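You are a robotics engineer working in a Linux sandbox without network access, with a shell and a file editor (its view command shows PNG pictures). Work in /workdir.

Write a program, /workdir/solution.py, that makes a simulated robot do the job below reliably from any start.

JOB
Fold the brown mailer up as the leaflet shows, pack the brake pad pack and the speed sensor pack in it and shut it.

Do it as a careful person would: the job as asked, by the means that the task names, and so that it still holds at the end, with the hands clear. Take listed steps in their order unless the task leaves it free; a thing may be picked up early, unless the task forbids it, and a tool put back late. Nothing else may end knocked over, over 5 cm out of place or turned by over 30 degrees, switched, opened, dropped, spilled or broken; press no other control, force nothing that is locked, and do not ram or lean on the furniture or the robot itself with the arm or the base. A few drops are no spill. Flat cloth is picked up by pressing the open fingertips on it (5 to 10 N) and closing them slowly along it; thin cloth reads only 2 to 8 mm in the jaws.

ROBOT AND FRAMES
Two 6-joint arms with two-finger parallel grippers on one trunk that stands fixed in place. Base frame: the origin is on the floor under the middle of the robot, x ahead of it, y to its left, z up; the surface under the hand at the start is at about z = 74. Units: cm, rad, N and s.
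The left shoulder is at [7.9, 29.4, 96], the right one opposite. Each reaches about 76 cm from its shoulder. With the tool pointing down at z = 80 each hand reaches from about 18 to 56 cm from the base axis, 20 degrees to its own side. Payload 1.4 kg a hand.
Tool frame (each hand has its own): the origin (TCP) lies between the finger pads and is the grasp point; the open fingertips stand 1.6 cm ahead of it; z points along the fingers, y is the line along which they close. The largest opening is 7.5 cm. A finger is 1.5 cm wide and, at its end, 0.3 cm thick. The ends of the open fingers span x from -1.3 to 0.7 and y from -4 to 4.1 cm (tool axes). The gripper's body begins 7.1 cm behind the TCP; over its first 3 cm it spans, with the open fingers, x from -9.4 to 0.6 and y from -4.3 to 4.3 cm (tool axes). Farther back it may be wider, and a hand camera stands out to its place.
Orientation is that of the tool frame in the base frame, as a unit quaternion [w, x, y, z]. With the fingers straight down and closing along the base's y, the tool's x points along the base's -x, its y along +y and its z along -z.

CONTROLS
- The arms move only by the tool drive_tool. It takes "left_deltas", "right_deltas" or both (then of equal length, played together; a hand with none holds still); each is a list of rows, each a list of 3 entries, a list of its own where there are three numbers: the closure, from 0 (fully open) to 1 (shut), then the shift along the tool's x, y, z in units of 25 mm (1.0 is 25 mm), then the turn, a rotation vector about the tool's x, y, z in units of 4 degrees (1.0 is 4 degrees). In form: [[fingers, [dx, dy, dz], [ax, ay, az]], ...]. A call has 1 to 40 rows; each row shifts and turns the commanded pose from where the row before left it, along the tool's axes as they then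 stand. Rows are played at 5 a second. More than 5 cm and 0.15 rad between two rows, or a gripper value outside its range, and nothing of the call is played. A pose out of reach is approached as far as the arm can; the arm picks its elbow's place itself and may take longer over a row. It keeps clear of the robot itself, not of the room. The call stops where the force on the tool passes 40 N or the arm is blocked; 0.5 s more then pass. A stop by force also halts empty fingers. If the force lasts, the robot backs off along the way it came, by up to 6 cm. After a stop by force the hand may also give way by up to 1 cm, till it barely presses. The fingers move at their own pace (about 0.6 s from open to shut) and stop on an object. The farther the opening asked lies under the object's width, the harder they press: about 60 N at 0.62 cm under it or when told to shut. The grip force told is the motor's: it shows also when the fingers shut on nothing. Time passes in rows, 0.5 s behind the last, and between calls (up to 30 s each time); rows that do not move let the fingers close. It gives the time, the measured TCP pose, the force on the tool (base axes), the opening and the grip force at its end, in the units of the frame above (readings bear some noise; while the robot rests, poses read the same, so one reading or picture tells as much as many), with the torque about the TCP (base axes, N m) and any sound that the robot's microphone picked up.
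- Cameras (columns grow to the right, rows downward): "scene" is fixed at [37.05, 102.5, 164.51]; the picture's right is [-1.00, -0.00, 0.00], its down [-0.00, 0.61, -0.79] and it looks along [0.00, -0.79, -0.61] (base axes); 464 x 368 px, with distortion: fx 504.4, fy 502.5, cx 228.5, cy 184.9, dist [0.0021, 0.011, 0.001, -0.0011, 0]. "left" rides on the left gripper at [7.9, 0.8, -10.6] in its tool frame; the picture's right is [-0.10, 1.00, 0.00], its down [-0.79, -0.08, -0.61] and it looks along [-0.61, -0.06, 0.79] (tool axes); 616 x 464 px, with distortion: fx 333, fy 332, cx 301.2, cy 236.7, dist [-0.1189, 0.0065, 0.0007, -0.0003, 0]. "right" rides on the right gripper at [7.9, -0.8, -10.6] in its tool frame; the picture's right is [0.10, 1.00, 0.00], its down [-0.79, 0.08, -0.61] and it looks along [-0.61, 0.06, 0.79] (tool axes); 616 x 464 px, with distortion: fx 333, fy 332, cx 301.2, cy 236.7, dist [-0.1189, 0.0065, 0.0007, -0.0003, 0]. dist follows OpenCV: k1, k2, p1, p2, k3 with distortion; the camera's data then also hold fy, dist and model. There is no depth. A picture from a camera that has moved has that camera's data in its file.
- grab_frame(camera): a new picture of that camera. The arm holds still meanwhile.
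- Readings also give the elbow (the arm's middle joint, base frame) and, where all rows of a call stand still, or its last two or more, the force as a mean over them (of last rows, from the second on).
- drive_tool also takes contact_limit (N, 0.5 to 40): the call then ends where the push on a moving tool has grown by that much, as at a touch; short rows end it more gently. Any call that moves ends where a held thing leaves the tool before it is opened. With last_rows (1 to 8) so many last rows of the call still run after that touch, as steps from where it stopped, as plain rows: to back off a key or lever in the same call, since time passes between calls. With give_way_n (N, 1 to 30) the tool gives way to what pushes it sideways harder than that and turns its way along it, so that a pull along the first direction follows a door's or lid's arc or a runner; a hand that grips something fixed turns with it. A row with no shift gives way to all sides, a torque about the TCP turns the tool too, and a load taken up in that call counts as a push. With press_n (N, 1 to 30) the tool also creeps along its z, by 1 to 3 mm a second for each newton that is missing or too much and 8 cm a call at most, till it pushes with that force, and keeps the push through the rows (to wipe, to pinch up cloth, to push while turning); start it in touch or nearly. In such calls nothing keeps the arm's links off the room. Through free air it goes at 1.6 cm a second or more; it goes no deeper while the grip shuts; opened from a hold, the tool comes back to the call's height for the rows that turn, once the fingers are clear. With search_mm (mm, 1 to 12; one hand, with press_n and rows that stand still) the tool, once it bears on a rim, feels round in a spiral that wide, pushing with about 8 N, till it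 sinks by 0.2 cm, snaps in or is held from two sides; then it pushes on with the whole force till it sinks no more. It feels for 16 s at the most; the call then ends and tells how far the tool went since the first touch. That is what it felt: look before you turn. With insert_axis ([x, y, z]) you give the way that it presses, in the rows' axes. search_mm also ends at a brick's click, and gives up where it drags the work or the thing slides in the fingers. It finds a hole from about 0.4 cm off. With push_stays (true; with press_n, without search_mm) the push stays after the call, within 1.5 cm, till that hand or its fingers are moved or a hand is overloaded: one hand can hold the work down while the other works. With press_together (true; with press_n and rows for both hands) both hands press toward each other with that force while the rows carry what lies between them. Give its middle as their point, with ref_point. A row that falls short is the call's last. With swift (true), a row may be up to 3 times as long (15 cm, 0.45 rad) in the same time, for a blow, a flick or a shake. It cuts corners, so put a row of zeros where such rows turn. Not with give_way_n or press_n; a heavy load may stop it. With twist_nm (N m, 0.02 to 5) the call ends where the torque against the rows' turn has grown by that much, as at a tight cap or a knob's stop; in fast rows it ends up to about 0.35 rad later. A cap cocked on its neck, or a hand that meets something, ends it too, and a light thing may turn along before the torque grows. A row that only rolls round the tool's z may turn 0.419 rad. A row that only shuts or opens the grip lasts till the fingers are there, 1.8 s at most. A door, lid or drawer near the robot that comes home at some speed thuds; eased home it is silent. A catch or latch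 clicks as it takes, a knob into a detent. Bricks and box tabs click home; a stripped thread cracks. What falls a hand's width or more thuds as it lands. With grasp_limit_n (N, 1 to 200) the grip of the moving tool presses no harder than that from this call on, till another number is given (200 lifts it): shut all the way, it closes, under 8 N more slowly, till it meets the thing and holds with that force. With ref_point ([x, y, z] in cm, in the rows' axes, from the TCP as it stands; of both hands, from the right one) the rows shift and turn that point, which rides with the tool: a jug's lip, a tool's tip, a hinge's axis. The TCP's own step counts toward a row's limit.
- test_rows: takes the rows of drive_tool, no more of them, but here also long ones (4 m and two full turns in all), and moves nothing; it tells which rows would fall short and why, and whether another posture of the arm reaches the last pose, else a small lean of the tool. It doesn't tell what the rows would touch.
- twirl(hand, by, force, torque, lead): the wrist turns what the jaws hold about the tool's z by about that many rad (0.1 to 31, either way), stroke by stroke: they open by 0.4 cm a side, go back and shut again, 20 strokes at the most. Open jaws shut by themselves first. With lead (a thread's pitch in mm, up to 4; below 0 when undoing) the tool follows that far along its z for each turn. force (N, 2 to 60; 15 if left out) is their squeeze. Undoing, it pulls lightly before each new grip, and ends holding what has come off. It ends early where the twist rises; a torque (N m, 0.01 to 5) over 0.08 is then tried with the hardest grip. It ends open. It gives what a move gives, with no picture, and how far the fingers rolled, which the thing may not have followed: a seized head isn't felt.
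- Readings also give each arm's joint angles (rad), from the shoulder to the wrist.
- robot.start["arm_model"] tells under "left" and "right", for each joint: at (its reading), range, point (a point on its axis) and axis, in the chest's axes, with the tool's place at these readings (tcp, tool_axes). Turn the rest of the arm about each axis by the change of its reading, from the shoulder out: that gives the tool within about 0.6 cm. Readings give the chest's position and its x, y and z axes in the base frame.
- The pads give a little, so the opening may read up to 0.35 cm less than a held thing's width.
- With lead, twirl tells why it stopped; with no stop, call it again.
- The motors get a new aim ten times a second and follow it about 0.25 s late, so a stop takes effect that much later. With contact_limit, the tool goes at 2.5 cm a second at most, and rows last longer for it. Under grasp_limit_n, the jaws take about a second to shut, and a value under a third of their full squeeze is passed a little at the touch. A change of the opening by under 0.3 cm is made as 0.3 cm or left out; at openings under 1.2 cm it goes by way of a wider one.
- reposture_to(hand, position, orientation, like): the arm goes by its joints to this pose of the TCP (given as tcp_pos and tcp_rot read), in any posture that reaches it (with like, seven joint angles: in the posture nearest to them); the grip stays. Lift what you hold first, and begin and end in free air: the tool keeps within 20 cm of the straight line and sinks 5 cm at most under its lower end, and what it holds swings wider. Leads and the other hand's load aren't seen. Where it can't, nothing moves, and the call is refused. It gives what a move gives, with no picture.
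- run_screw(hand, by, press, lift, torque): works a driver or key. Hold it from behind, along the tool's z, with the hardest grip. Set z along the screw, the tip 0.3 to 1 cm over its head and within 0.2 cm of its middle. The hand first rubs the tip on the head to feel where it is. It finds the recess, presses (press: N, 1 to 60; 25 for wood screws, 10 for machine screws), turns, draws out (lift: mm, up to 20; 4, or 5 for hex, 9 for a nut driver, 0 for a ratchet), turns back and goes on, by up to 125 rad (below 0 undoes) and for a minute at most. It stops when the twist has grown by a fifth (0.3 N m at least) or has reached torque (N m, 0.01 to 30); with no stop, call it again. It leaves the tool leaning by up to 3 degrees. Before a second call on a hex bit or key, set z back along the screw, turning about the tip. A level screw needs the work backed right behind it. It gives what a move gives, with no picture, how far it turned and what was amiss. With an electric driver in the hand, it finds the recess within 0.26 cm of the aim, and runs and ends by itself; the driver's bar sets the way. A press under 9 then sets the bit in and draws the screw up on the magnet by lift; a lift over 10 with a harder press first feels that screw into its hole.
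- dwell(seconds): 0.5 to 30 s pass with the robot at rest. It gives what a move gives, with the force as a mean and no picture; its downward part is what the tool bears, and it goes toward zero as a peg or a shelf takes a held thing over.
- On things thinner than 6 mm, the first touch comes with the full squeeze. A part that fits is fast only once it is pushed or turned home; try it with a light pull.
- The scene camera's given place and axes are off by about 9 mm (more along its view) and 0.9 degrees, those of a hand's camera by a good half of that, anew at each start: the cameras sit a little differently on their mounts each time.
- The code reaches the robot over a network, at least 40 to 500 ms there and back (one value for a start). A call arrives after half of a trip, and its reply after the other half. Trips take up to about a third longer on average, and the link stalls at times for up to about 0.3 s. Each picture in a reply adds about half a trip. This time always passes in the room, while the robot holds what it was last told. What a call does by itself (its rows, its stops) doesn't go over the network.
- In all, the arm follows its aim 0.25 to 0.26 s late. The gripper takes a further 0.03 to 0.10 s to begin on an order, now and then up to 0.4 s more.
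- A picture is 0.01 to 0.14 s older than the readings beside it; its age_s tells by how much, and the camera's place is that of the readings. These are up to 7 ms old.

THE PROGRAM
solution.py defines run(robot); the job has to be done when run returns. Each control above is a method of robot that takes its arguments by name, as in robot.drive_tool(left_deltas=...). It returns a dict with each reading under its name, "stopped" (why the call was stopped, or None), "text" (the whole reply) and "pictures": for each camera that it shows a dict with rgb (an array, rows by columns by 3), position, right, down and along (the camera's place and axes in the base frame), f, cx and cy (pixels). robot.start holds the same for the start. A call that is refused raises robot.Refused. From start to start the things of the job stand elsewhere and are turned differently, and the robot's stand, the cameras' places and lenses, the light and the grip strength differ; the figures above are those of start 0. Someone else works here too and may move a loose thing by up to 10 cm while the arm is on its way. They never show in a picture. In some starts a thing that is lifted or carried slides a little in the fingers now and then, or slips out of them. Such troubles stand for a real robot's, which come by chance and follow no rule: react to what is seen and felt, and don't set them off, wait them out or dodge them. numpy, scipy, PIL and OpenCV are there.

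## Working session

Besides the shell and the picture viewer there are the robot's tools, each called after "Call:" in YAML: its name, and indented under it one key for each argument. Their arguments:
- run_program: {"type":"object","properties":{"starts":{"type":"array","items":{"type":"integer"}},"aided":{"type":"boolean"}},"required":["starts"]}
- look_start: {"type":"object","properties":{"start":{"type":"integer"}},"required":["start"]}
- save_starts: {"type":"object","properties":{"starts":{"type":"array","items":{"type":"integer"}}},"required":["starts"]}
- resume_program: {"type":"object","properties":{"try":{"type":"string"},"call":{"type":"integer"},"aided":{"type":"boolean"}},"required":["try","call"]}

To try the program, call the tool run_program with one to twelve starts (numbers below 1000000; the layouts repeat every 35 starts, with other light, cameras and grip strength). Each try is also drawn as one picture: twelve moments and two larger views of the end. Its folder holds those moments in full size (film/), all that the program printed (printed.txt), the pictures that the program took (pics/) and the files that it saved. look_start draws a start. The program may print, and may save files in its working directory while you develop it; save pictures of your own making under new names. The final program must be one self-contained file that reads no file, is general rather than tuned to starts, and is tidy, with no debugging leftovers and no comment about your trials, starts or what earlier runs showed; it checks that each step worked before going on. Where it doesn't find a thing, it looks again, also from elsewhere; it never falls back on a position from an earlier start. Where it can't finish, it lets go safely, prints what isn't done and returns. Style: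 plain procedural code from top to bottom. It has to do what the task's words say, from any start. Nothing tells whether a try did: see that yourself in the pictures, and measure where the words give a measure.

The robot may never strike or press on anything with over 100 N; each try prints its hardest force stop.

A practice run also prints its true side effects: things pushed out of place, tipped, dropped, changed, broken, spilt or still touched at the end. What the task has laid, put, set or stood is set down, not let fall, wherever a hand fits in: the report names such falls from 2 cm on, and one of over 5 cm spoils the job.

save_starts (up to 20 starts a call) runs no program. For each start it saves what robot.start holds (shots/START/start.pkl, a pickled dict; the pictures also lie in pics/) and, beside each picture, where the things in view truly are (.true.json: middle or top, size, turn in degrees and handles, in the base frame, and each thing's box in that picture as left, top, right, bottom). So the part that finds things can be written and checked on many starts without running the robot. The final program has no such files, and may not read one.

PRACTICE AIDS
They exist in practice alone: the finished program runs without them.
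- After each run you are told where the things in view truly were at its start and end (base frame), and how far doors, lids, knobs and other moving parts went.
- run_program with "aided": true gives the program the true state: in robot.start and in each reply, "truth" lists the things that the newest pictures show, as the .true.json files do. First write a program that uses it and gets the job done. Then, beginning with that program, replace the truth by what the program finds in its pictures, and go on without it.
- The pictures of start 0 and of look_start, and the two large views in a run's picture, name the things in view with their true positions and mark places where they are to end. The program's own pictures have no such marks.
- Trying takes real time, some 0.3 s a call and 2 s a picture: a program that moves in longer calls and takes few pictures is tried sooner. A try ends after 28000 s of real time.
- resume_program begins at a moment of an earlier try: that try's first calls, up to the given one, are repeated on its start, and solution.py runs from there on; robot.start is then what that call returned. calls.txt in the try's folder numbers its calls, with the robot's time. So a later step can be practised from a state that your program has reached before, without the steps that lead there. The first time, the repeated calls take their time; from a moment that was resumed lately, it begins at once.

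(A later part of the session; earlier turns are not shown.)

View /workdir/v/a.png

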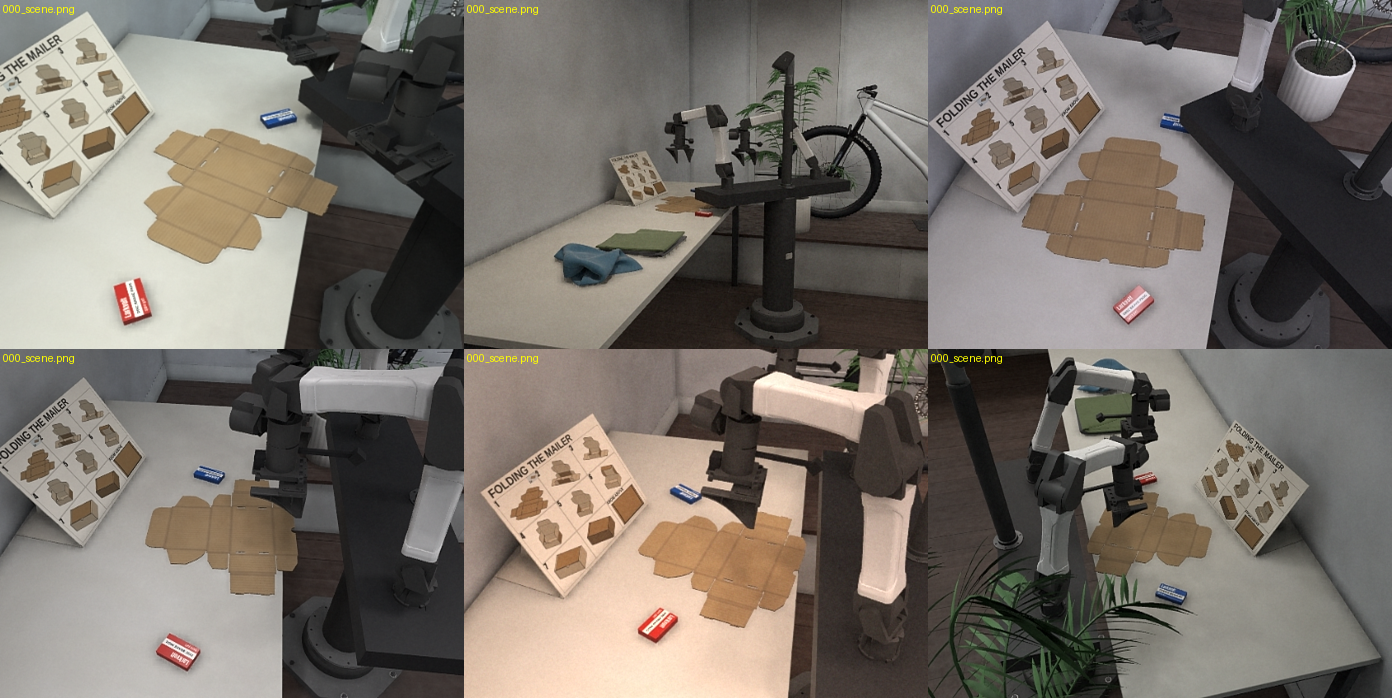

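```bash
cd /workdir && for n in 22 26 27 13; do echo "== $n"; cut -c1-230 runs/134_start$n/log.txt | head -60; done; echo; cut -c1-200 runs/134_start20/log.txt | head -40
```

```text
== 22
t23  obs22 llllrrrrrr 0.91  [ 40.  -32.  -59.7] err[0.1 0.3 0.4]  
t23  pack brake (array([ 76.1, -11.3,  73.7]), 80, np.float64(1.7), np.float64(0.56)) ([75.1, -11.9, 74.8], -99.0)
t23  pack speed (array([ 21.7, -44. ,  73.8]), 172, np.float64(1.7), np.float64(0.35)) ([21.6, -43.8, 74.8], -8.0)
t23 places [ 50.  -14.   15.9] [ 47.   -9.  -95.4]
t34 plan right 0.95 [0. 0. 0.] tilt50 az60 
t49  pack brake (array([ 65.7, -14.6,  74.1]), 82, np.float64(1.7), np.float64(0.1)) ([65.0, -14.2, 74.8], -98.0)
t53  obs35 lr 0.88  [ 39.  -32.7 -59.2] err[-0.1  0.1  0.2]  
t53 MARK set the brake pad pack aside call 35
t53 plan right 1.00 [0. 0. 0.] tilt50 az30 
t68  pack brake (array([ 66.7, -14. ,  74. ]), 81, np.float64(1.7), np.float64(0.11)) ([65.1, -14.3, 74.8], -98.0)
t75  obs43 lr 0.93  [ 37.  -34.4 -57.8] err[-0.1  0.1  0.2]  
t75 MARK set the brake pad pack aside call 43
t75 plan right 1.00 [0. 0. 0.] tilt35 az30 
t87  pack brake (array([ 55.4, -17.8,  73.9]), 82, np.float64(1.7), np.float64(0.23)) ([55.0, -17.2, 74.8], -100.0)
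t92  obs51 lr 0.90  [ 31.2 -38.8 -51.7] err[-0.2  0.2  0.1]  
t92 MARK set the brake pad pack aside call 51
t92 plan right 1.00 [ 0. -1.  0.] tilt8 az-90 
t96  pack brake (array([ 54.8, -17.5,  73.9]), 81, np.float64(1.7), np.float64(0.14)) ([55.0, -17.2, 74.8], -100.0)
t119  pack brake (array([ 28.1, -60.1,  73.9]), 127, np.float64(1.7), np.float64(0.15)) ([27.9, -60.1, 74.8], -53.0)
t123  obs72 lr 0.91  [ 31.1 -39.  -51.3] err[-0.1  0.2  0.1]  
t123 MARK set the brake pad pack aside call 72
t123 plan left 1.00 [-9. 17.  0.] tilt28 az0 | [ 5. -8.  0.] tilt0 az0
t131 STOP  ['roached as far as the arm can: row 31 (row 31: the arm would meet the other arm; short by 1.2 cm and 0.07 rad)']
t131   at right [ 38.5 -26.3  98.9] [-5.3 13.7 24.9] q [-0.4  0.4  1.9  1.3  1.  -1.1] F [ 5.6 -6.8 -0.4] want [0. 0. 0.] 
t137 ! turn the blank: the left arm was stopped on its way
t137  obs76 lr 0.89  [ 31.1 -39.  -51.4] err[-0.1  0.2  0.1]  
t137 MARK turn the blank call 76
t137 plan left 1.00 [-9. 17.  0.] tilt28 az30 | [ 5. -8.  0.] tilt0 az0
t142 STOP  ['oached as far as the arm can: row 15 (row 15: the arm would meet the other arm; short by 0.8 cm and 0.017 rad)']
t142   at right [ 38.4 -26.3  99. ] [-5.3 13.7 25. ] q [-0.4  0.4  1.9  1.3  1.  -1.1] F [ 5.5 -4.5 -2.2] want [0. 0. 0.] 
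t143 STOP  ['proached as far as the arm can: row 1 (row 1: the arm would meet the other arm; short by 0.5 cm and 0.017 rad)']
t143   at right [ 38.4 -26.3  99. ] [-5.4 13.7 25. ] q [-0.4  0.4  1.9  1.3  1.  -1.1] F [ 5.6 -4.9 -1.5] want [0. 0. 0.] 
t143 ! turn the blank: the left arm was stopped on its way
t144 STOP  ['proached as far as the arm can: row 1 (row 1: the arm would meet the other arm; short by 1.2 cm and 0.052 rad)']
t144   at right [ 38.4 -26.3  99. ] [-5.4 13.7 25. ] q [-0.4  0.4  1.9  1.3  1.  -1.1] F [ 5.4 -5.4 -2.2] want [0. 0. 0.] 
t146 STOP  ['proached as far as the arm can: row 1 (row 1: the arm would meet the other arm; short by 4.0 cm and 0.035 rad)']
t146   at right [ 38.4 -26.2  99. ] [-5.4 13.8 25. ] q [-0.4  0.4  1.9  1.3  1.  -1.1] F [ 4.7 -6.6 -2.6] want [0. 0. 0.] 
t150  obs84 lr 0.90  [ 31.1 -39.  -51.3] err[-0.1  0.2  0.2]  
t150 MARK turn the blank call 84
t150 plan left 1.00 [-9. 17.  0.] tilt28 az0 | [ 5. -8.  0.] tilt0 az0
t156 miss l 1.34 [ 24.  11. -14.  12.  -6.   3.] [-56.  63.  51.  35.   2.  62.]
t156  obs87 lr 0.88  [ 31.2 -39.  -51.4] err[-0.1  0.2  0. ]  
t160  obs90 lr 0.92  [ 31.1 -39.  -51.3] err[-0.1  0.2  0. ]  
t191  obs102 lr 0.90  [ 49.6 -15.  -40.1] err[-0.4  0.4  0. ]  
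t191 MARK turn the blank call 102
t191 plan left 1.00 [-3. 14.  0.] tilt28 az0 | [11. -8.  0.] tilt15 az30
t200  obs105 lr 0.91  [ 49.6 -15.2 -40. ] err[-0.4  0.2  0.1]  
t204  obs108 lr 0.91  [ 49.7 -15.2 -39.7] err[-0.3  0.2  0.4]  
t232  obs119 lr 0.91  [ 49.9 -13.4  -7.4] err[-0.4  0.4  0.5]  
t232 MARK turn the blank call 119
t232 plan left 1.00 [ 3. 14.  0.] tilt15 az-60 | [-5. -8.  0.] tilt0 az0
t244  obs123 lr 0.91  [ 50.1 -13.7  -7.4] err[-0.1  0.2  0.5]  
t249  obs126 lr 0.91  [ 50.2 -13.7  -7.5] err[-0.1  0.2  0.5]  
t278  obs137 lr 0.92  [ 49.7 -13.8  12.1] err[-0.4  0.4  0.4]  
t278 MARK turn the blank call 137
t360  obs164 lllllrrrrr 0.93  [ 49.9 -14.   12. ] err[-0.3  0.3  0.3]  
t360 DONE lay_out 
t360 MARK lay_out call 164
t360   TRUE end [ 50.1 -14.3  11.7] 
== 26
t22  obs18 llllllrr 0.76  [29.3 34.7 25. ] err[ 0.2 -0.2 -0.4]  
t22  pack brake LOST ([0.6, 47.2, 74.8], 32.0)
t22  pack speed (array([57.9, 17.2, 73.8]), 102, np.float64(1.7), np.float64(0.45)) ([57.5, 17.6, 74.8], 101.0)
t26 miss r 1.31 [ -0. -30. -13.   6. -45.  33.] [26.  2. 97. 83.  2. -2.]
t50 miss r 4.73 [  27.  -45. -103.  -51.  -17.   -4.] [24. -2. 90. 82.  1. -0.]
t52 STOP row 4 (right hand): the force on the tool passed its limit at 40 N (the reading 
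t52   at right [ 28.7 -18.8 102.6] [-171.3  -18.8   28.6] q [ 0.4 -0.   1.6  1.4  0.  -0.1] F [-1.4  0.9 -5.8] want [0. 0. 0.] adings are from after the stop); the commanded pose is now the measured one
t53 GAVE UP the right arm was stopped on its way
t53 ! GAVE UP the right arm was stopped on its way
t62 STOP row 19 (right hand): the arm was blocked (hand on something outside) 
t62   at right [ 24.4  -4.7 100.4] [-175.6   -4.7   26.4] q [ 0.5  0.2  1.7  1.3  0.8 -1. ] F [-1.4  0.5  6.1] want [0. 0. 0.] commanded pose is now the measured one
== 27
t20  obs18 llrrrrrr 0.94  [ 46.9 -27.1 139.8] err[ 1.3 -0.2  0.1]  
t20  pack brake (array([54.6, -5.4, 73.8]), 13, np.float64(1.7), np.float64(0.43)) ([52.7, -5.6, 74.8], -168.0)
t20  pack speed LOST ([14.5, -46.7, 74.8], -48.0)
t54  obs48 llrrrrrrllllllrrrrrrrr 0.95  [ 47.2 -27.4 139.7] err[ 1.6 -0.5  0. ]  
t54  pack brake (array([54.9, -6.4, 73.9]), 11, np.float64(1.7), np.float64(0.42)) ([52.7, -5.6, 74.8], -168.0)
t54  pack speed LOST ([14.5, -46.7, 74.8], -48.0)
t54 GAVE UP could not find the mailer and both packs
t54 ! GAVE UP could not find the mailer and both packs
t64   TRUE end [ 45.6 -26.8 139.7] 
== 13
t19  obs18 llllllrr 0.80  [  28.    40.  -170.8] err[ 0.8 -0.2 -0.8]  
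t19  pack brake LOST ([1.4, 56.0, 74.8], -91.0)
t19  pack speed (array([41.3,  9.4, 73.8]), 37, np.float64(1.7), np.float64(0.36)) ([40.5, 9.7, 74.8], -143.0)
t47  obs44 llllllrrllllllllrrrr 0.88  [  27.9   40.  -171.3] err[ 0.7 -0.3 -1.3]  
t47  pack brake (array([ 2.5, 56.5, 73.9]), 88, np.float64(1.7), np.float64(0.31)) ([1.4, 56.0, 74.8], -91.0)
t47  pack speed (array([41. ,  9. , 73.8]), 36, np.float64(1.7), np.float64(0.37)) ([40.5, 9.7, 74.8], -143.0)
t47 places [ 46.    6.  154.9] [ 42.    1.  -89.4]
t58 plan left 0.80 [ 0. -1.  0.] tilt13 az-90 
t63  pack speed (array([40.8,  9.3, 73.9]), 36, np.float64(1.7), np.float64(0.13)) ([40.5, 9.7, 74.8], -143.0)
t88  pack speed (array([25.3, 60.6, 73.9]), 57, np.float64(1.7), np.float64(0.13)) ([24.1, 60.5, 74.8], -122.0)
t92  obs70 lr 0.67  [  27.8   39.7 -171.2] err[ 0.5 -0.6 -1.2]  
t92 MARK set the speed sensor pack aside call 70
t92 plan left 0.94 [-5. -8.  0.] tilt0 az0 | [-3. 14.  0.] tilt28 az-90
t97  obs73 lr 0.62  [  27.6   39.9 -171.2] err[ 0.4 -0.4 -1.2]  
t108  obs77 lr 0.90  [  27.4   39.8 -171.4] err[ 0.2 -0.5 -1.4]  
t143  obs90 lr 0.87  [  37.7   22.3 -196.7] err[-0.1 -1.1 -1.5]  
t143 MARK turn the blank call 90
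t143 plan left 0.97 [11. -8.  0.] tilt15 az90 | [ 3. 14.  0.] tilt28 az-150
t152  obs93 lr 0.88  [  37.7   22.4 -196.6] err[-0.1 -1.  -1.4]  
t160  obs96 lr 0.92  [  37.7   22.5 -196.5] err[-0.1 -1.  -1.4]  
t192  obs107 lr 0.91  [  45.9    6.  -204.3] err[-0.5 -1.3 -1.6]  
t192 MARK turn the blank call 107
t258  obs131 lllllrrrrr 0.93  [  45.9    6.1 -204. ] err[-0.5 -1.2 -1.2]  
t258 DONE lay_out 
t258 MARK lay_out call 131
t258   TRUE end [  46.4    7.3 -202.8] 

t34  obs26 llllllrrrrrr 0.91  [ 36.9   3.9 -86.4] err[-0.9  0.1  0.2]  
t34  pack brake (array([50. , 42. , 73.8]), 157, np.float64(1.7), np.float64(0.43)) ([50.7, 41.8, 74.8], -24.0)
t34  pack speed (array([ 51.9, -17.9,  73.8]), -17, np.float64(1.7), np.float64(0.43)) ([52.2, -18.1, 74.8], -20.0)
t34 places [40.  0. 32.] [ 41.   0. -90.]
t48 plan right 1.00 [ 0. -1.  0.] tilt0 az0 
t53  pack speed (array([ 51.7, -18. ,  73.8]), 160, np.float64(1.7), np.float64(0.22)) ([52.2, -18.1, 74.8], -20.0)
t78  pack speed (array([ 40. , -42.2,  73.8]), 161, np.float64(1.7), np.float64(0.21)) ([40.4, -42.2, 74.8], -19.0)
t84  obs51 lr 0.95  [ 37.    3.8 -86.2] err[-0.8 -0.   0.3]  
t84 MARK set the speed sensor pack aside call 51
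t84 plan left 1.00 [-9. 17.  0.] tilt15 az30 | [11. -8.  0.] tilt0 az0
t93  obs54 lr 0.94  [ 37.1   3.7 -86.5] err[-0.7 -0.1  0.1]  
t100  obs57 lr 0.89  [ 37.1   3.8 -86.5] err[-0.8  0.   0.1]  
t136  obs69 lr 0.92  [ 39.1  -0.  -12.8] err[-0.8 -0.   0.2]  
t136 MARK turn the blank call 69
t136 plan left 1.00 [ 9. 17.  0.] tilt15 az-60 | [-5. -8.  0.] tilt0 az0
t143  obs72 lr 0.93  [ 39.1  -0.1 -12.8] err[-0.8 -0.   0.2]  
t150  obs75 lr 0.90  [ 39.2  -0.  -12.9] err[-0.7 -0.   0.1]  
t178  obs86 lr 0.94  [40.2 -0.7 26.7] err[-0.8  0.   0.3]  
t178 MARK turn the blank call 86
t178 plan left 1.00 [ 9. 17.  0.] tilt0 az0 | [-5. -8.  0.] tilt0 az0
t187  obs89 lr 0.91  [40.1 -0.7 26.5] err[-0.9  0.  -0. ]  
t196  obs92 lr 0.87  [40.1 -0.6 26.5] err[-0.9  0.1  0.1]  
t226  obs103 lr 0.94  [40.  -0.1 30.7] err[-0.9  0.   0.2]  
t226 MARK turn the blank call 103
t226 plan left 1.00 [ 9. 17.  0.] tilt15 az-150 | [-5. -8.  0.] tilt0 az0
t236  obs106 lr 0.94  [40.  -0.1 30.6] err[-0.9  0.1  0. ]  
t243  obs109 lr 0.92  [40.  -0.1 30.5] err[-0.8  0.  -0.1]  
t271  obs120 lr 0.94  [40.1 -0.1 30.7] err[-0.8  0.1  0.1]  
t271 MARK turn the blank call 120
t271 plan left 1.00 [ 9. 17.  0.] tilt15 az60 | [-5. -8.  0.] tilt15 az-30
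t282  obs123 lr 0.93  [40.1 -0.1 30.8] err[-0.8  0.1  0.2]  
t293  obs127 lr 0.90  [40.  -0.  30.7] err[-0.8  0.2  0.1]  
t325  obs139 lr 0.94  [40.  -0.1 30.6] err[-0.9  0.1  0.1]  
t325 MARK turn the blank call 139
t325 plan left 1.00 [ 9. 17.  0.] tilt0 az0 | [-5. -8.  0.] tilt0 az0
t334  obs142 lr 0.91  [40.  -0.1 30.6] err[-0.9  0.1  0.1]  
t341  obs145 lr 0.85  [40.  -0.  30.5] err[-0.9  0.2 -0.1]  
t367  obs156 lr 0.94  [40.  -0.1 30.5] err[-0.9  0.1 -0.1]  
t367 MARK turn the blank call 156
t367 plan left 1.00 [ 9. 17.  0.] tilt15 az0 | [-5. -8.  0.] tilt0 az0
```

```bash
cd /workdir && cat src/f_cam.py
```

```text
# ---------------------------------------------------------------- cameras

BRAKE, SENSOR = "brake pad pack", "speed sensor pack"
PACKS = {BRAKE: np.array([7.5, 4.8, 1.7]), SENSOR: np.array([8.5, 4.5, 1.7])}


def project(view, points):
    d = (np.asarray(points, float) - view["p"]) @ view["R"]
    depth = np.maximum(d[..., 2], 1e-3)
    x, y = d[..., 0] / depth, d[..., 1] / depth
    k1, k2, p1, p2 = view["dist"][:4]
    r2 = np.minimum(x * x + y * y, 2.6)
    k = 1 + k1 * r2 + k2 * r2 * r2
    u = view["f"] * (x * k + 2 * p1 * x * y + p2 * (r2 + 2 * x * x)) + view["cx"]
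    v = view["fy"] * (y * k + p1 * (r2 + 2 * y * y) + 2 * p2 * x * y) + view["cy"]
    return np.clip(np.stack([u, v], -1), -1e4, 1e4)


def rays_through(view, uv):
    """The rays through pixels, in the camera's axes."""
    lens = np.array([[view["f"], 0, view["cx"]], [0, view["fy"], view["cy"]], [0, 0, 1.0]])
    flat = cv2.undistortPoints(np.asarray(uv, float).reshape(-1, 1, 2), lens, view["dist"])[:, 0]
    return np.c_[flat, np.ones(len(flat))]


def sample(image, uv, outside=0.0):
    uv = np.asarray(uv, np.float32)
    if not uv.size:
        return uv[..., 0]
    return cv2.remap(image, uv[..., 0], uv[..., 1], cv2.INTER_LINEAR, borderValue=outside).reshape(uv.shape[:-1])


def mount(hand, errors):
    """The hand camera's place and axes in the tool frame."""
    along = unit([-0.609, -0.059 * SIDE[hand], 0.791])
    R = frame(along, [-0.097 * SIDE[hand], 0.995, 0.0])
    return np.array([7.9, 0.8 * SIDE[hand], -10.6]) + errors[6:9], spin(errors[9:12]) @ R


def camera_pose(view, errors):
    p, R = true_pose(view["hand"], view["q"], view["lag"], errors)
    at, axes = mount(view["hand"], errors)
    return p + R @ at, R @ axes


def arms_in(view):
    """Where the hand's own fingers and the other arm hide things in a picture."""
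    hand, other = view["hand"], S[OTHER[view["hand"]]]
    at, axes = mount(hand, S[hand]["errors"])
    p, R = forward(hand, view["q"])
    own = (dict(view, p=p + R @ at, R=R @ axes), *arm_balls(hand, view["q"], view["opening"]), 0.3, LIMBS[:3])
    others = (view, *arm_balls(OTHER[hand], other["q"] + deflection(other["q"], other["errors"]), other["opening"]), 1.0, LIMBS)
    mask, angles = np.zeros(view["layers"].shape[1:], np.uint8), np.arange(8) * np.pi / 4
    for eye, centres, radii, margin, limbs in (own, others):
        ring = np.c_[np.cos(angles), np.sin(angles)] @ eye["R"][:, :2].T
        for limb in limbs:
            limb = limb[(centres[limb] - eye["p"]) @ eye["R"][:, 2] > 3]
            if len(limb):
                uv = project(eye, centres[limb, None] + (radii[limb, None, None] + margin) * ring)
                cv2.fillConvexPoly(mask, cv2.convexHull(uv.reshape(-1, 2).astype(np.int32)), 1)
    return mask


def view_of(hand, picture):
    """A picture as layers of light, yellow and red, with the arm's posture and what the arms hide."""
    arm = S[hand]
    image = np.log(cv2.GaussianBlur(np.asarray(picture["rgb"], np.float32), (0, 0), 0.7) + 8)
    view = {"hand": hand, "q": arm["q"], "lag": arm["lag"], "opening": arm["opening"],
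            "layers": np.stack([image.mean(2), image[..., 1] - image[..., 2], image[..., 0] - image[..., 1]]),
            "f": picture["f"], "fy": picture.get("fy", picture["f"]), "cx": picture["cx"], "cy": picture["cy"],
            "dist": np.array(picture.get("dist", [0.0] * 5), float)}
    coarse = view["layers"][:, ::4, ::4]
    arm["whites"].append(np.median(coarse[:, coarse[0] >= np.percentile(coarse[0], 85)], axis=1))
    view["p"], view["R"] = camera_pose(view, arm["errors"])
    view["hidden"] = arms_in(view)
    return developed(view)


def developed(view):
    """Sets a view's colours against the table's white, and marks where it shows card."""
    whites = np.array(S[view["hand"]]["whites"])
    white = np.median(whites[whites[:, 0] > whites[:, 0].max() - 0.4], axis=0)
    light, yellow, red = view["layers"] - white[:, None, None]
    card = np.clip(yellow / 0.3, 0, 1) * ((red > -0.03) & (red < 0.65))
    paints = {BRAKE: opened((red - yellow > 0.33) & (light > -1.8), 2), SENSOR: opened((yellow < -0.25) & (red < -0.1), 2)}
    hidden = np.any([view["hidden"]] + [hull_of(largest(grown(paint, 7))) | grown(paint, 7) for paint in paints.values()], 0)
    clear = (~hidden | (cv2.erode(card, np.ones((3, 3))) > 0.6)).astype(np.float32)
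    grid = np.mgrid[4:light.shape[1]:9, 4:light.shape[0]:9].reshape(2, -1).T
    votes = np.clip(3 * sample(card, grid) - 1.5, -0.5, 0.5) * sample(clear, grid)
    view["p"], view["R"] = camera_pose(view, S[view["hand"]]["errors"])
    return dict(view, light=light, yellow=yellow, red=red, card=card, paints=paints, clear=clear,
                rays=rays_through(view, grid[votes != 0]), votes=votes[votes != 0])


def look(hand):
    """A view from a hand's camera, once its arm is at rest."""
    for _ in range(3):
        picture = listen(S["robot"].grab_frame(camera=hand))["pictures"][hand]
        p, R = forward(hand, S[hand]["q"])
        if np.linalg.norm(picture["position"] - p - R @ mount(hand, ERROR_MEAN)[0]) < 0.45:
            break
        wait(0.6)
    return view_of(hand, picture)


# ---------------------------------------------------------------- following the mailer in the pictures

def bounds_table():
    """The planes that bound the panels (owner, normal, limit), and points along their edges (owner, place, two normals)."""
    planes, edges = [], []
    for k, panel in enumerate(PANELS.values()):
        planes += [(k, *normal, 0, limit) for normal, limit in zip(panel["normals"], panel["limits"])]
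        planes += [(k, 0, 0, 1, 2 * MID), (k, 0, 0, -1, 0)]
        for a, b, normal in zip(panel["corners"], np.roll(panel["corners"], -1, 0), panel["normals"]):
            count = int(np.linalg.norm(b - a) / 0.7)
            edges += [(k, *(a + (b - a) * (i + 0.5) / count), MID + face * MID, *normal, 0, 0, 0, face) for i in range(count) for face in (1, -1)]
    return np.array(planes), np.array(edges)


PLANES, EDGES = bounds_table()
LINEAGE = np.eye(len(PANELS))
for _index, _panel in enumerate(PANELS.values()):
    if _panel["parent"]:
        LINEAGE[_index] += LINEAGE[list(PANELS).index(_panel["parent"])]
FOLDS = slice(3, 3 + len(PANELS))
ERRORS = {hand: slice(FOLDS.stop + k * len(ERROR_MEAN), FOLDS.stop + (k + 1) * len(ERROR_MEAN)) for k, hand in enumerate(HANDS)}
# How far joints and camera may be off in one picture alone, and how far an arm's errors may change between two looks.
JITTER = np.r_[0.001 + 0.5 * BACKLASH, [0.03] * 3, [0.0005] * 3]
DRIFT = np.r_[[0.0015] * 6, [0.0001] * 10, [0.05] * 3, [0.0001] * 3]


def placed(box, folds):
    """The panels' turns and shifts in the base frame."""
    origin, B = box_frame(box)
    places = list(folded(folds).values())[1:]
    return B @ np.array([R for R, _ in places]), origin + np.array([t for _, t in places]) @ B.T


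def first_hits(eye, rays, R, t):
    """Which panel each ray from the eye meets first (-1: none), and at what multiple of its length."""
    owner = PLANES[:, 0].astype(int)
    normals = np.einsum("pij,pj->pi", R[owner], PLANES[:, 1:4])
    slope = (normals @ rays.T + 1e-12).astype(np.float32)
    at = (PLANES[:, 4] + ((t[owner] - eye) * normals).sum(1)).astype(np.float32)[:, None] / slope
    spans = [(np.where(slope[owner == k] < 0, at[owner == k], 0).max(0), np.where(slope[owner == k] < 0, 1e9, at[owner == k]).min(0)) for k in range(len(R))]
    depth = np.array([np.where(enter < leave, enter, 1e9) for enter, leave in spans])
    return np.where(depth.min(0) < 1e9, depth.argmin(0), -1), depth.min(0)


def seen_edges(view, R, t):
    """The points of the panels' edges that should show in a picture."""
    owner = EDGES[:, 0].astype(int)
    points, side, face = np.einsum("nij,nkj->kni", R[owner], EDGES[:, 1:].reshape(-1, 3, 3))
    points = points + t[owner]
    rays, along, uv = points - view["p"], np.cross(side, face), project(view, points)
    out = np.cross(along, rays)
    keep = ((side * rays).sum(1) * (face * rays).sum(1) < 0) & (np.linalg.norm(out, axis=1) > 0.3 * np.linalg.norm(rays, axis=1))
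    keep &= (rays @ view["R"][:, 2] > 3) & (sample(view["clear"], uv) > 0.9)
    out *= (np.sign((out * (side + face)).sum(1)) / np.linalg.norm(out, axis=1))[:, None]
    owner, points, rays, along, uv, out = [a[keep] for a in (owner, points, rays, along, uv, out)]
    pixel = rays @ view["R"][:, 2:] / view["f"]
    inside = first_hits(view["p"], rays - 0.7 * pixel * out, R, t)[0]
    outside, beyond = first_hits(view["p"], rays + (3 * pixel + 0.1) * out, R, t)
    level = (np.abs((R[outside, :, 2] * R[owner, :, 2]).sum(1)) > 0.9) & (np.abs(((points - t[outside]) * R[outside, :, 2]).sum(1) - MID) < 0.6)
    keep = (inside == owner) & ((outside < 0) | (~level & ((beyond - 1) * np.linalg.norm(rays, axis=1) > -0.8)))
    across = (project(view, points + 0.01 * along) - uv)[:, ::-1] * [1, -1]
    across /= np.linalg.norm(across, axis=1)[:, None]
    gain = ((project(view, points + 0.01 * out) - uv) * across).sum(1)[:, None] / 0.01
    edges = dict(owner=owner, points=points, uv=uv, across=across * np.sign(gain), pull=out * np.abs(gain), rim=outside < 0)
    return {key: value[keep] for key, value in edges.items()}


def find_edges(view, edges, span):
    """How many pixels off its place each edge is found within a span, and how plain it is (0 to 1)."""
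    steps = np.linspace(-1, 1, 33) * np.reshape(span, (-1, 1))
    half = np.maximum(1.5, np.reshape(span, (-1, 1)) / 16)
    inner, outer = [edges["uv"][:, None] + (steps + shift)[..., None] * edges["across"][:, None] for shift in (-half, half)]
    card, clear = sample(view["card"], inner), sample(view["clear"], 2 * outer - inner) * sample(view["clear"], inner)
    rim = card - sample(view["card"], outer)
    shade = np.abs(sample(view["light"], inner) - sample(view["light"], outer)) * card * sample(view["card"], outer)
    plain = np.where(edges["rim"][:, None], rim, np.tanh(shade / 0.25)) * clear
    best = (plain * np.exp(-np.linspace(-1, 1, 33) ** 2)).argmax(1)[:, None]
    top, steps = np.take_along_axis(plain, best, 1), np.broadcast_to(steps, plain.shape)
    weight = np.maximum(plain - 0.6 * top, 1e-9) * (np.abs(steps - np.take_along_axis(steps, best, 1)) < 1.6 * half)
    return (weight * steps).sum(1) / weight.sum(1), np.clip(top[:, 0], 0, 1)


def likeness(views, box, folds, fine=True):
    """How well a state of the mailer explains some pictures."""
    R, t = placed(box, folds)
    total = 0.0
    for view in views:
        pick = slice(None, None, 1 if fine else 4)
        total += view["votes"][pick] @ (first_hits(view["p"], view["rays"][pick] @ view["R"].T, R, t)[0] >= 0)
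        if fine:
            total += (find_edges(view, seen_edges(view, R, t), 2.5)[1] - 0.4).sum()
    return total


def belief():
    return np.r_[S["box"], [S["folds"][name] for name in PANELS], S["left"]["errors"], S["right"]["errors"]]


def believe(x, spread):
    S.update(box=x[:3].copy(), folds={name: max(angle, -25 * ("ear" in name)) for name, angle in zip(PANELS, x[FOLDS])}, spread=spread)
    for hand in HANDS:
        S[hand]["errors"] = x[ERRORS[hand]].copy()


def slopes(view, errors, edges, box, R, t):
    """How the edges move in a picture with the mailer's pose, its folds and the arm's errors."""
    pull, points = edges["pull"], edges["points"]
    if "slopes" not in view:
        moved = [camera_pose(view, errors + 1e-4 * e) for e in np.eye(len(errors))]
        view["slopes"] = np.array([np.r_[p - view["p"], unspin(axes @ view["R"].T)] for p, axes in moved]).T / 1e-4
    hinges = t + np.einsum("kij,kj->ki", R, [panel["crease"] for panel in PANELS.values()])
    axes = np.einsum("kij,kj->ki", R, [panel["axis"] for panel in PANELS.values()])
    by_fold = np.einsum("nki,ki->nk", np.cross(points[:, None] - hinges, pull[:, None]), axes) * LINEAGE[edges["owner"]]
    by_heading = np.cross(points - box_frame(box)[0], pull)[:, 2]
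    return np.c_[pull[:, :2], np.radians(np.c_[by_heading, by_fold])], -np.c_[pull, np.cross(points - view["p"], pull)] @ view["slopes"]


def fit(views, start, spread):
    """Fits the mailer and the arms' errors to the edges in some pictures, from a belief and its spread.

    Gives the new belief, its spread, and the share of the mailer's outline that was found in its place.
    """
    size = len(start)
    prior = np.diag(np.r_[np.zeros(size), np.tile(JITTER, len(views))] ** 2)
    prior[:size, :size] = spread
    weights, change = np.linalg.inv(prior), np.zeros(len(prior))
    for shrink in (1, 0.55, 0.3, 0.15, 0.07, 0, 0):
        x = start + change[:size]
        R, t = placed(x[:3], dict(zip(PANELS, x[FOLDS])))
        rows = []
        for k, view in enumerate(views):
            own = slice(size + len(JITTER) * k, size + len(JITTER) * (k + 1))
            errors = x[ERRORS[view["hand"]]].copy()
            errors[:len(JITTER)] += change[own]
            view["p"], view["R"] = camera_pose(view, errors)
            edges = seen_edges(view, R, t)
            J = np.zeros((len(edges["rim"]), len(prior)))
            J[:, :FOLDS.stop], by_error = slopes(view, errors, edges, x[:3], R, t)
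            J[:, ERRORS[view["hand"]]], J[:, own] = by_error, by_error[:, :len(JITTER)]
            span = np.maximum(shrink * np.minimum(2.5 * np.sqrt(((J @ prior) * J).sum(1)), 60), 3.5)
            off, plain = find_edges(view, edges, span)
            noise = np.hypot(np.maximum(0.7, span / 4), 0.06 * np.linalg.norm(edges["pull"], axis=1)) * np.where(edges["rim"], 1, 1.8)
            rows.append(np.c_[off, noise, (plain > 0.3) & (edges["rim"] | (span < 8)), edges["rim"], J])
        rows = np.concatenate(rows)
        (off, noise, used, rim), J = rows[:, :4].T, rows[:, 4:]
        step = np.zeros(len(prior))
        for _ in range(4):
            w = used / (noise ** 2 + (off - J @ step) ** 2) / 4
            information = J.T @ (J * w[:, None]) + weights
            step = np.linalg.solve(information, J.T @ (w * off) - weights @ change)
        change += step
    found = (rim * used * (np.abs(off - J @ step) < 2 * noise)).sum()
    return start + change[:size], np.linalg.inv(information)[:size, :size], found / (rim.sum() + 10)


def loosened(stir, worked=()):
    """The belief's spread after the mailer may have been stirred, and some creases have been worked."""
    bends = [0.05 if name in S["fixed"] else 0.2 if name == "base" else stir * min(0.4 + S["folds"][name] / 8, 3) for name in PANELS]
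    spread = S["spread"] + np.diag(np.r_[stir * np.array([0.7, 0.7, 2.5]), bends, DRIFT, DRIFT] ** 2)
    for creases in worked:
        together = 10.0 * np.isin(list(PANELS), creases)
        spread[FOLDS, FOLDS] += np.outer(together, together)
    return spread


def fix(angles):
    """Notes creases that can no longer move."""
    S["fixed"].update(angles)
    S["folds"].update(angles)
    for name in angles:
        k = FOLDS.start + list(PANELS).index(name)
        S["spread"][k] = S["spread"][:, k] = 0


def searched(views, x):
    """The belief with the mailer wherever, near its last place, it covers the most card in some pictures."""
    x, folds = x.copy(), dict(zip(PANELS, x[FOLDS]))
    for step, reach in ((np.array([3.5, 3.5, 15]), (4, 4, 2)), (np.array([1.2, 1.2, 5]), (2, 2, 2))):
        boxes = x[:3] + step * (np.array(list(np.ndindex(*[2 * n + 1 for n in reach]))) - reach)
        x[:3] = max(boxes, key=lambda box: likeness(views, box, folds, fine=False))
    return x


def track(views, worked=None, stir=1.0):
    """Updates the belief from some pictures; each crease that was worked is sought among some angles. Says whether they fit."""
    worked = {creases: angles for creases, angles in (worked or {}).items() if creases not in S["fixed"]}
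    start, spread = belief(), loosened(stir, worked)
    for lost in (False, True):
        if lost:
            for view in views:
                view["p"], view["R"] = camera_pose(view, S[view["hand"]]["errors"])
            start, spread = searched(views, start), loosened(2.0, worked)
        x, after, share = fit(views, start, spread)
        if any(len(angles) for angles in worked.values()):
            folds = dict(zip(PANELS, x[FOLDS]))
            for creases, angles in worked.items():
                names = np.atleast_1d(creases).tolist()
                trials = [folds] + [dict(folds, **dict(zip(names, np.broadcast_to(angle, len(names))))) for angle in angles]
                folds = max(trials, key=lambda trial: likeness(views, x[:3], trial))
            x, after, share = fit(views, np.r_[x[:3], list(folds.values()), start[FOLDS.stop:]], spread)
        S["share"] = share
        if share > 0.6:
            believe(x, after)
            return True
    return False


FINGER_ENDS = np.array([[0.45, -3.9, TIP], [0.45, 3.9, TIP]])


def fit_fingers(hand, views):
    """Corrects the camera's place on a hand by where the open fingers end in its pictures, in which only they stay dark."""
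    def ends_at(errors):
        return project(dict(views[0], **dict(zip("pR", mount(hand, errors)))), FINGER_ENDS).ravel()

    gray, ends = np.exp(np.percentile([view["light"] for view in views], 90, axis=0)).astype(np.float32), []
    for u, v in ends_at(ERROR_MEAN).reshape(2, 2).astype(int):
        patch = cv2.resize(gray[v - 55:v + 75, u - 55:u + 55], None, fx=4, fy=4)
        ground, finger = np.percentile(patch, [70, 4])
        mask = cv2.morphologyEx((patch < finger + 0.45 * (ground - finger)).astype(np.uint8), cv2.MORPH_OPEN, np.ones((9, 9)))
        _, labels, stats, _ = cv2.connectedComponentsWithStats(mask)
        rows, columns = np.nonzero(labels == 1 + stats[1:, 4].argmax())
        ends += [u - 55.5 + (columns[rows < rows.min() + 10].mean() + 0.5) / 4, v - 55.5 + rows.min() / 4]
    errors, spread, J = S[hand]["errors"], S["spread"], np.zeros((4, len(S["spread"])))
    J[:, ERRORS[hand]] = np.array([ends_at(errors + 1e-4 * e) - ends_at(errors) for e in np.eye(len(errors))]).T / 1e-4
    gain = spread @ J.T @ np.linalg.inv(J @ spread @ J.T + 0.6 ** 2 * np.eye(4))
    believe(belief() + gain @ (ends - ends_at(errors)), spread - gain @ J @ spread)
```

```bash
cd /workdir && cat src/i_packs.py src/d_model.py
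```

```text
# ---------------------------------------------------------------- the packs

def at_pack(x, y, yaw, height, **more):
    """The stop of a hand over a pack that lies, in the mailer's frame, with its length along a heading."""
    return stop([x, y, 0.45 + height], turn("z", yaw - 90), sway=0.03, **more)


def pose_in_mailer(pack):
    return np.r_[to_mailer(pack["at"])[:2], pack["yaw"] - S["box"][2]]


def find_pack(name):
    """Makes sure that a pack's place is known, by looking from here or else from elsewhere."""
    if name in S["packs"] or note_pack(name, [look(hand) for hand in HANDS]) or note_pack(name, views_round(2)):
        return
    if not any(note_pack(name, look_round(headings)) for headings in SWEEPS):
        raise Hitch("the %s is not to be seen" % name)


def taking_way(name, pose, height):
    width, more = S["packs"][name]["size"][1], dict(grip=(name,), touch=("base",))
    gape = min(width + 2.6, JAW)
    return [at_pack(*pose, 7, opening=gape), at_pack(*pose, 2.6, opening=gape, exact=0.25, **more),
            at_pack(*pose, 0.1, opening=gape, step=0.4, pause=0.2, near=1.1, **more), at_pack(*pose, 0.1, opening=width - 0.55, rows=4, pause=0.2, **more),
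            at_pack(*pose, height, opening=width - 0.55, **more)]


def putting_way(name, pose, floor, height):
    width, more = S["packs"][name]["size"][1], dict(grip=(name,), touch=("base",))
    way = [at_pack(*pose, z, opening=width - 0.55, exact=0.25, **more) for z in (height, floor + 1.1)]
    way[1]["near"] = 1.2
    way.append(at_pack(*pose, floor, opening=width - 0.55, step=0.4, **more))
    return way + [at_pack(*pose, z, opening=width + 0.9, **more) for z in (floor, floor + 1, max(height, 8))]


def between(a, b):
    """Some stops on the straight way from one stop to another."""
    return [dict(a, tip=a["tip"] + t * (b["tip"] - a["tip"]), R=a["R"] @ spin(t * unspin(a["R"].T @ b["R"]))) for t in (0.25, 0.5, 0.75)]


def plan_carry(name, goals, height, least=0.15):
    """How a hand takes a pack to the first of some goals (x, y, heading, floor) that it can: (plan, turn, goal), or None."""
    start, options = pose_in_mailer(S["packs"][name]), shifted(straddles([1, 0, 0], np.arange(-45, 46, 2.5)), [(0, -1, 0, 0)])
    takes = [(half, taking_way(name, start + [0, 0, half], height)) for half in (0, 180)]
    takes = [(half, way) for half, way in takes if any(rate(hand, way, options, 1) for hand in HANDS)]
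    for goal in goals if takes else []:
        plans = [(best_plan(way + between(way[-1], put[0]) * (height < 5) + put, options), half, goal)
                 for half, way in takes for put in [putting_way(name, goal[:3], goal[3], height)]]
        plans = [plan for plan in plans if plan[0] and plan[0]["score"] > least]
        if plans:
            return max(plans, key=lambda plan: plan[0]["score"] - plan[0]["cost"])


def carry_pack(name, plan, half, goal, height):
    """Takes a pack, as it is seen from above it, and sets it down, as it is seen in the hand."""
    hand, expected = plan["hand"], pose_in_mailer(S["packs"][name]) + [0, 0, half]
    dev_plan(plan)
    travel(hand, in_room(plan, taking_way(name, expected, height))[0])
    if not note_pack(name, [look(hand)]):
        raise Hitch("the pack is not where it was")
    change = pose_in_mailer(S["packs"][name]) - expected
    change[2] = wrap(2 * change[2]) / 2
    if np.abs(change * [1, 1, 0.2]).max() > 3:
        raise Hitch("the pack has moved")
    take, put = taking_way(name, expected + change, height), putting_way(name, goal[:3], goal[3], height)
    del S["packs"][name]
    go(plan, take[1:-1])
    if abs(S[hand]["opening"] - take[-1]["opening"] - 0.4) > 0.7 or S[hand]["squeeze"] < 8:
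        raise Hitch("the fingers did not close on the pack")
    S[hand]["load"] = 3.5
    go(plan, take[-1:])
    if height > 5:
        travel(hand, in_room(plan, put)[0])
        view = look(hand)
        track([view, look(OTHER[hand])])
        tip = pose_of(hand)[0]
        sight = sight_pack(name, developed(view), tip[2] - 0.55, 0.5)
        slid = to_mailer(sight["at"]) - to_mailer(tip) + plan["shift"] + [0, 0, 0.55] if sight["miss"] < 0.5 else np.zeros(3)
        slid[1] -= np.clip(slid[1], -0.2, 0.7)
        dev_note("slid", slid, sight)
        put = [dict(s, tip=s["tip"] - np.clip(slid, [0, -3, -1], [0, 3, 0])) for s in put]
    go(plan, put[:1])
    if S[hand]["squeeze"] < 8:
        raise Hitch("the pack has slipped out")
    go(plan, put[1:3])
    S[hand]["load"] = 0.0
    go(plan, [dict(put[3], rows=3)] + put[4:])


def slide_pack(name, toward, aside=0.0):
    """A fingertip, pressing on a pack so far from its middle, slides it by a step in the mailer's frame."""
    pack = S["packs"][name]
    end, more = turn("z", pose_in_mailer(pack)[2])[:, 0], dict(grip=(name,), sway=0.03)
    top = to_mailer(pack["at"]) + pack["size"][2] * UP + aside * end * np.sign(end @ toward)
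    way = [stop(top + 6 * UP, **more), stop(top + UP, exact=0.3, **more), stop(top, step=0.3, **more), stop(top, force=-5 * UP, **more),
           stop(top + toward, force=3 * unit(toward) - 5 * UP, step=0.8, **more), stop(top + toward, **more), stop(top + toward + 6 * UP, **more)]
    plan = choose(way, pokes([1, 0], range(0, 360, 30), (0, 20, 35, 50), 0))
    del S["packs"][name]
    travel(plan["hand"], in_room(plan, way)[0])
    go(plan, way[1:])


def draw_nearer(name):
    """Slides a pack that no hand can take toward the nearer arm."""
    at = S["packs"][name]["at"]
    toward = np.array([36, 22 * np.sign(at[1]), at[2]]) - at
    slide_pack(name, toward * min(1, 11 / np.linalg.norm(toward)) @ box_frame(S["box"])[1], 1.5)


def in_the_way(places):
    """Whether packs at some places would be in the way of the mailer or the hands."""
    return np.min([np.linalg.norm(places[..., :2] - middle, axis=-1) for middle in S["needed"]], 0) < 31


def park(name):
    """Sets a pack aside, where it is out of the way and easy to take again."""
    find_pack(name)
    places, goals = GRID[::3, ::3].reshape(-1, 3), []
    reach = places[:, :2] - np.c_[6 + 0 * places[:, 0], 30 * np.sign(places[:, 1])]
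    cost = np.linalg.norm(places - S["packs"][name]["at"], axis=1) / 4 + np.abs(np.linalg.norm(reach, axis=1) - 36)
    fine = (S["inside"][cell(places)] > 7) & (S["apart"][cell(places)] > 7) & ~in_the_way(places) & (cost < 45) & (places[:, 0] > 8)
    for other, pack in S["packs"].items():
        fine &= (other == name) | (np.linalg.norm(places - pack["at"], axis=1) > 13)
    for shift in ((2.5, 0, 0), (-2.5, 0, 0), (0, 2.5, 0), (0, -2.5, 0)):
        fine &= ~in_the_way(places + shift)
    for k in [k for k in np.argsort(cost) if fine[k]][:60:2]:
        goals.append(np.r_[to_mailer(places[k])[:2], np.degrees(np.arctan2(reach[k, 1], reach[k, 0])) - S["box"][2], 0.0])
    carry = plan_carry(name, goals, 2.8, 0.55) or plan_carry(name, goals, 2.8)
    if carry:
        carry_pack(name, *carry, 2.8)
    else:
        draw_nearer(name)
    find_pack(name)


def in_box(name):
    return name in S["packs"] and (np.abs(to_mailer(S["packs"][name]["at"])) < [7, 3.2, 2.6]).all()


def stowed(name):
    """Whether a pack lies in the box and leaves room for the tuck behind the front wall."""
    return in_box(name) and to_mailer(S["packs"][name]["at"])[1] - PACKS[name][0] / 2 > -5.0


def put_in(name, side):
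    """Lays a pack in one half of the box."""
    find_pack(name)
    if stowed(name):
        return
    if in_box(name):
        slide_pack(name, np.array([0, 0.8 - to_mailer(S["packs"][name]["at"])[1], 0]))
    else:
        carry = plan_carry(name, [np.array([2.95 * side, 0.5, 90, 0.3])], 9)
        if not carry:
            return park(name) if near_to(S["home"], 1.5) else carry_box(S["home"])
        carry_pack(name, *carry, 9)
    withdraw()
    find_pack(name)


# ---------------------------------------------------------------- the mailer

def panel_table():
    """Each panel's parent, a point on its crease, the way it points from there, and its corners, all lying flat."""
    def both(half):
        return half + [(-x, y) for x, y in half[::-1]]

    table = {"base": (None, (0, 5.65), (0, -1), both([(9.32, -5.65), (9.32, 5.65)])),
             "front": ("base", (0, -5.65), (0, -1), both([(9, -11.37), (9, -5.65)])),
             "back": ("base", (0, 5.65), (0, 1), both([(9, 5.65), (9, 11.45)])),
             "lid": ("back", (0, 11.45), (0, 1), both([(8.2, 11.45), (8.2, 22.43)])),
             "tuck": ("lid", (0, 22.43), (0, 1), both([(7.75, 22.43), (7.75, 25.2), (7.4, 26.4), (6.6, 27.25), (5.6, 27.5)]))}
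    ear = [(9, 5.98), (14.1, 5.98), (14.1, 9.65), (11.6, 11.05), (9, 11.2)]
    for side, mark in ((1, "+"), (-1, "-")):
        for name, parent, corners in (
                ("front ear", "front", [(x, -y) for x, y in ear]),
                ("back ear", "back", ear),
                ("wing", "lid", [(8.2, 11.7), (9.2, 11.9), (10.2, 12.55), (11.3, 13.7), (13, 16.2), (13, 20.05), (8.2, 21.7)]),
                ("outer", "base", [(9.32, -5.8), (15.12, -5.8), (15.12, 5.8), (9.32, 5.8)]),
                ("top", "outer" + mark, [(15.12, -5.42), (15.8, -5.42), (15.8, 5.42), (15.12, 5.42)]),
                ("inner", "top" + mark, [(15.8, -5.42), (21.3, -5.1), (21.3, 5.1), (15.8, 5.42)])):
            table[name + mark] = (parent, (side * corners[0][0], 0), (side, 0), [(side * x, y) for x, y in corners])
    panels = {}
    for name, (parent, crease, outward, corners) in table.items():
        corners = np.array(corners, float)
        sides = np.roll(corners, -1, 0) - corners
        normals = sides[:, ::-1] * [1, -1] / np.linalg.norm(sides, axis=1)[:, None]
        normals *= np.sign(((corners - corners.mean(0)) * normals).sum(1))[:, None]
        panels[name] = {"parent": parent, "crease": np.r_[crease, MID], "axis": np.cross(np.r_[outward, 0.0], [0, 0, 1.0]),
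                        "corners": corners, "normals": normals, "limits": (corners * normals).sum(1)}
    return panels


MID = 0.15
PANELS = panel_table()
FLAT = {name: 0.0 for name in PANELS}


def box_frame(box):
    """The mailer's origin and axes from its x, y, heading and, where it is lifted, its height."""
    return np.array([box[0], box[1], TABLE + sum(box[3:])]), turn("z", box[2])


def folded(folds):
    """For each panel, the turn and shift that take it from lying flat to where it is, in the mailer's frame."""
    places = {None: (np.eye(3), np.zeros(3))}
    for name, panel in PANELS.items():
        R, t = places[panel["parent"]]
        own = spin(panel["axis"] * np.radians(folds[name]))
        places[name] = (R @ own, t + R @ (panel["crease"] - own @ panel["crease"]))
    return places


def on_panel(name, point, folds):
    R, t = folded(folds)[name]
    return R @ np.asarray(point, float) + t


def gaps_to_card(points, folds):
    """For each panel, its name and how far points, in the mailer's frame, are from it."""
    for name, (R, t) in list(folded(folds).items())[1:]:
        local = (points - t) @ R
        beside = np.maximum((local[..., :2] @ PANELS[name]["normals"].T - PANELS[name]["limits"]).max(-1), 0)
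        yield name, np.hypot(beside, local[..., 2] - MID) - MID


# ---------------------------------------------------------------- the table, as a map with one cell a centimetre

GRID = np.stack(np.meshgrid(np.arange(-20, 105.0), np.arange(-90, 91.0), TABLE, indexing="ij"), -1)[:, :, 0]


def cell(points):
    cells = np.clip(np.round(np.asarray(points)[..., :2] - GRID[0, 0, :2]), 0, np.array(GRID.shape[:2]) - 1).astype(int)
    return cells[..., 0], cells[..., 1]


def gap_to_things(points):
    """How far points are from the things that are no part of the job; these are low or lean away."""
    return S["apart"][cell(points)] + 0.45 * (points[..., 2] - TABLE)


def distance_out(mask):
    """How far each cell is outside a region; below 0 within it."""
    mask = mask.astype(np.uint8)
    return np.clip(cv2.distanceTransform(1 - mask, cv2.DIST_L2, 5) - cv2.distanceTransform(mask, cv2.DIST_L2, 5), -99, 99)


def largest(mask):
    _, labels, stats, _ = cv2.connectedComponentsWithStats(mask.astype(np.uint8))
    return labels == 1 + stats[1:, 4].argmax() if mask.any() else mask > 0


def hull_of(mask):
    hull = np.zeros(mask.shape, np.uint8)
    if mask.any():
        cv2.fillConvexPoly(hull, cv2.convexHull(np.argwhere(mask)[:, ::-1].astype(np.int32)), 1)
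    return hull > 0


def opened(mask, size):
    return cv2.morphologyEx(mask.astype(np.uint8), cv2.MORPH_OPEN, np.ones((size, size))) > 0


def grown(mask, size):
    return cv2.dilate(mask.astype(np.uint8), np.ones((size, size))) > 0


# ---------------------------------------------------------------- the arms' bulk, as balls (x, y, z, radius)

def finger_balls():
    balls = []
    for depth, thick, back in ((0.2, 0.35, 0.7), (0.9, 0.5, 1.4), (1.7, 0.65, 2.2), (2.6, 0.9, 3.0), (3.6, 1.25, 4.0),
                               (4.8, 1.7, 5.2), (6.0, 2.3, 7.2), (7.2, 2.9, 9.4)):
        for x in np.linspace(0.65 - thick / 2, thick / 2 - back, min(int((back + 0.65) / 0.9) + 1, 4)):
            balls.append([x, thick / 2, TIP - depth, thick / 2])
    return np.array(balls)


FINGER = finger_balls()
BODY = np.array([[x, y, -8.1, 1.7] for x in (-8, -5.6, -3.2, -0.8) for y in (-3.2, 0, 3.2)]
                + [[-4.4, 0, -11, 3.1], [-4.4, 0, -14, 3.1], [8.8, 0, -11.8, 2.3], [5.5, 0, -13, 1.2], [2, 0, -13, 1.2]])
# The balls that make up each finger, the hand, its camera, the wrist, the forearm and the upper arm.
LIMBS = [np.arange(len(FINGER)), len(FINGER) + np.arange(len(FINGER))] + [
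    2 * len(FINGER) + np.array(limb) for limb in (range(14), (14, 15, 16), (17, 18, 22), range(22, 28), (19, 20, 21))]


def arm_balls(hand, q, opening):
    """The balls of an arm, in the base frame, for any number of postures; the fingers' come first."""
    p, R = forward(hand, q)
    fingers = FINGER + [0, opening / 2, 0, 0]
    own = np.r_[fingers, fingers * [1, -1, 1, 1], BODY]
    centres = p[..., None, :] + own[:, :3] @ np.swapaxes(R, -1, -2)
    shoulder, elbow, knuckle, wrist = links(hand, q)
    hinge = about(2, q[..., 0])[..., 1]
    crook = elbow + 0.24 * np.cross(knuckle - elbow, hinge)
    chain = [wrist, wrist + 0.7 * np.cross(wrist - knuckle, hinge), elbow, (elbow + shoulder) / 2, 0.75 * elbow + 0.25 * shoulder]
    chain += [knuckle + (crook - knuckle) * t for t in (0, 0.2, 0.4, 0.6, 0.8, 1)]
    return np.concatenate([centres, np.stack(chain, -2)], -2), np.r_[own[:, 3], [3.7] * len(chain)]
```

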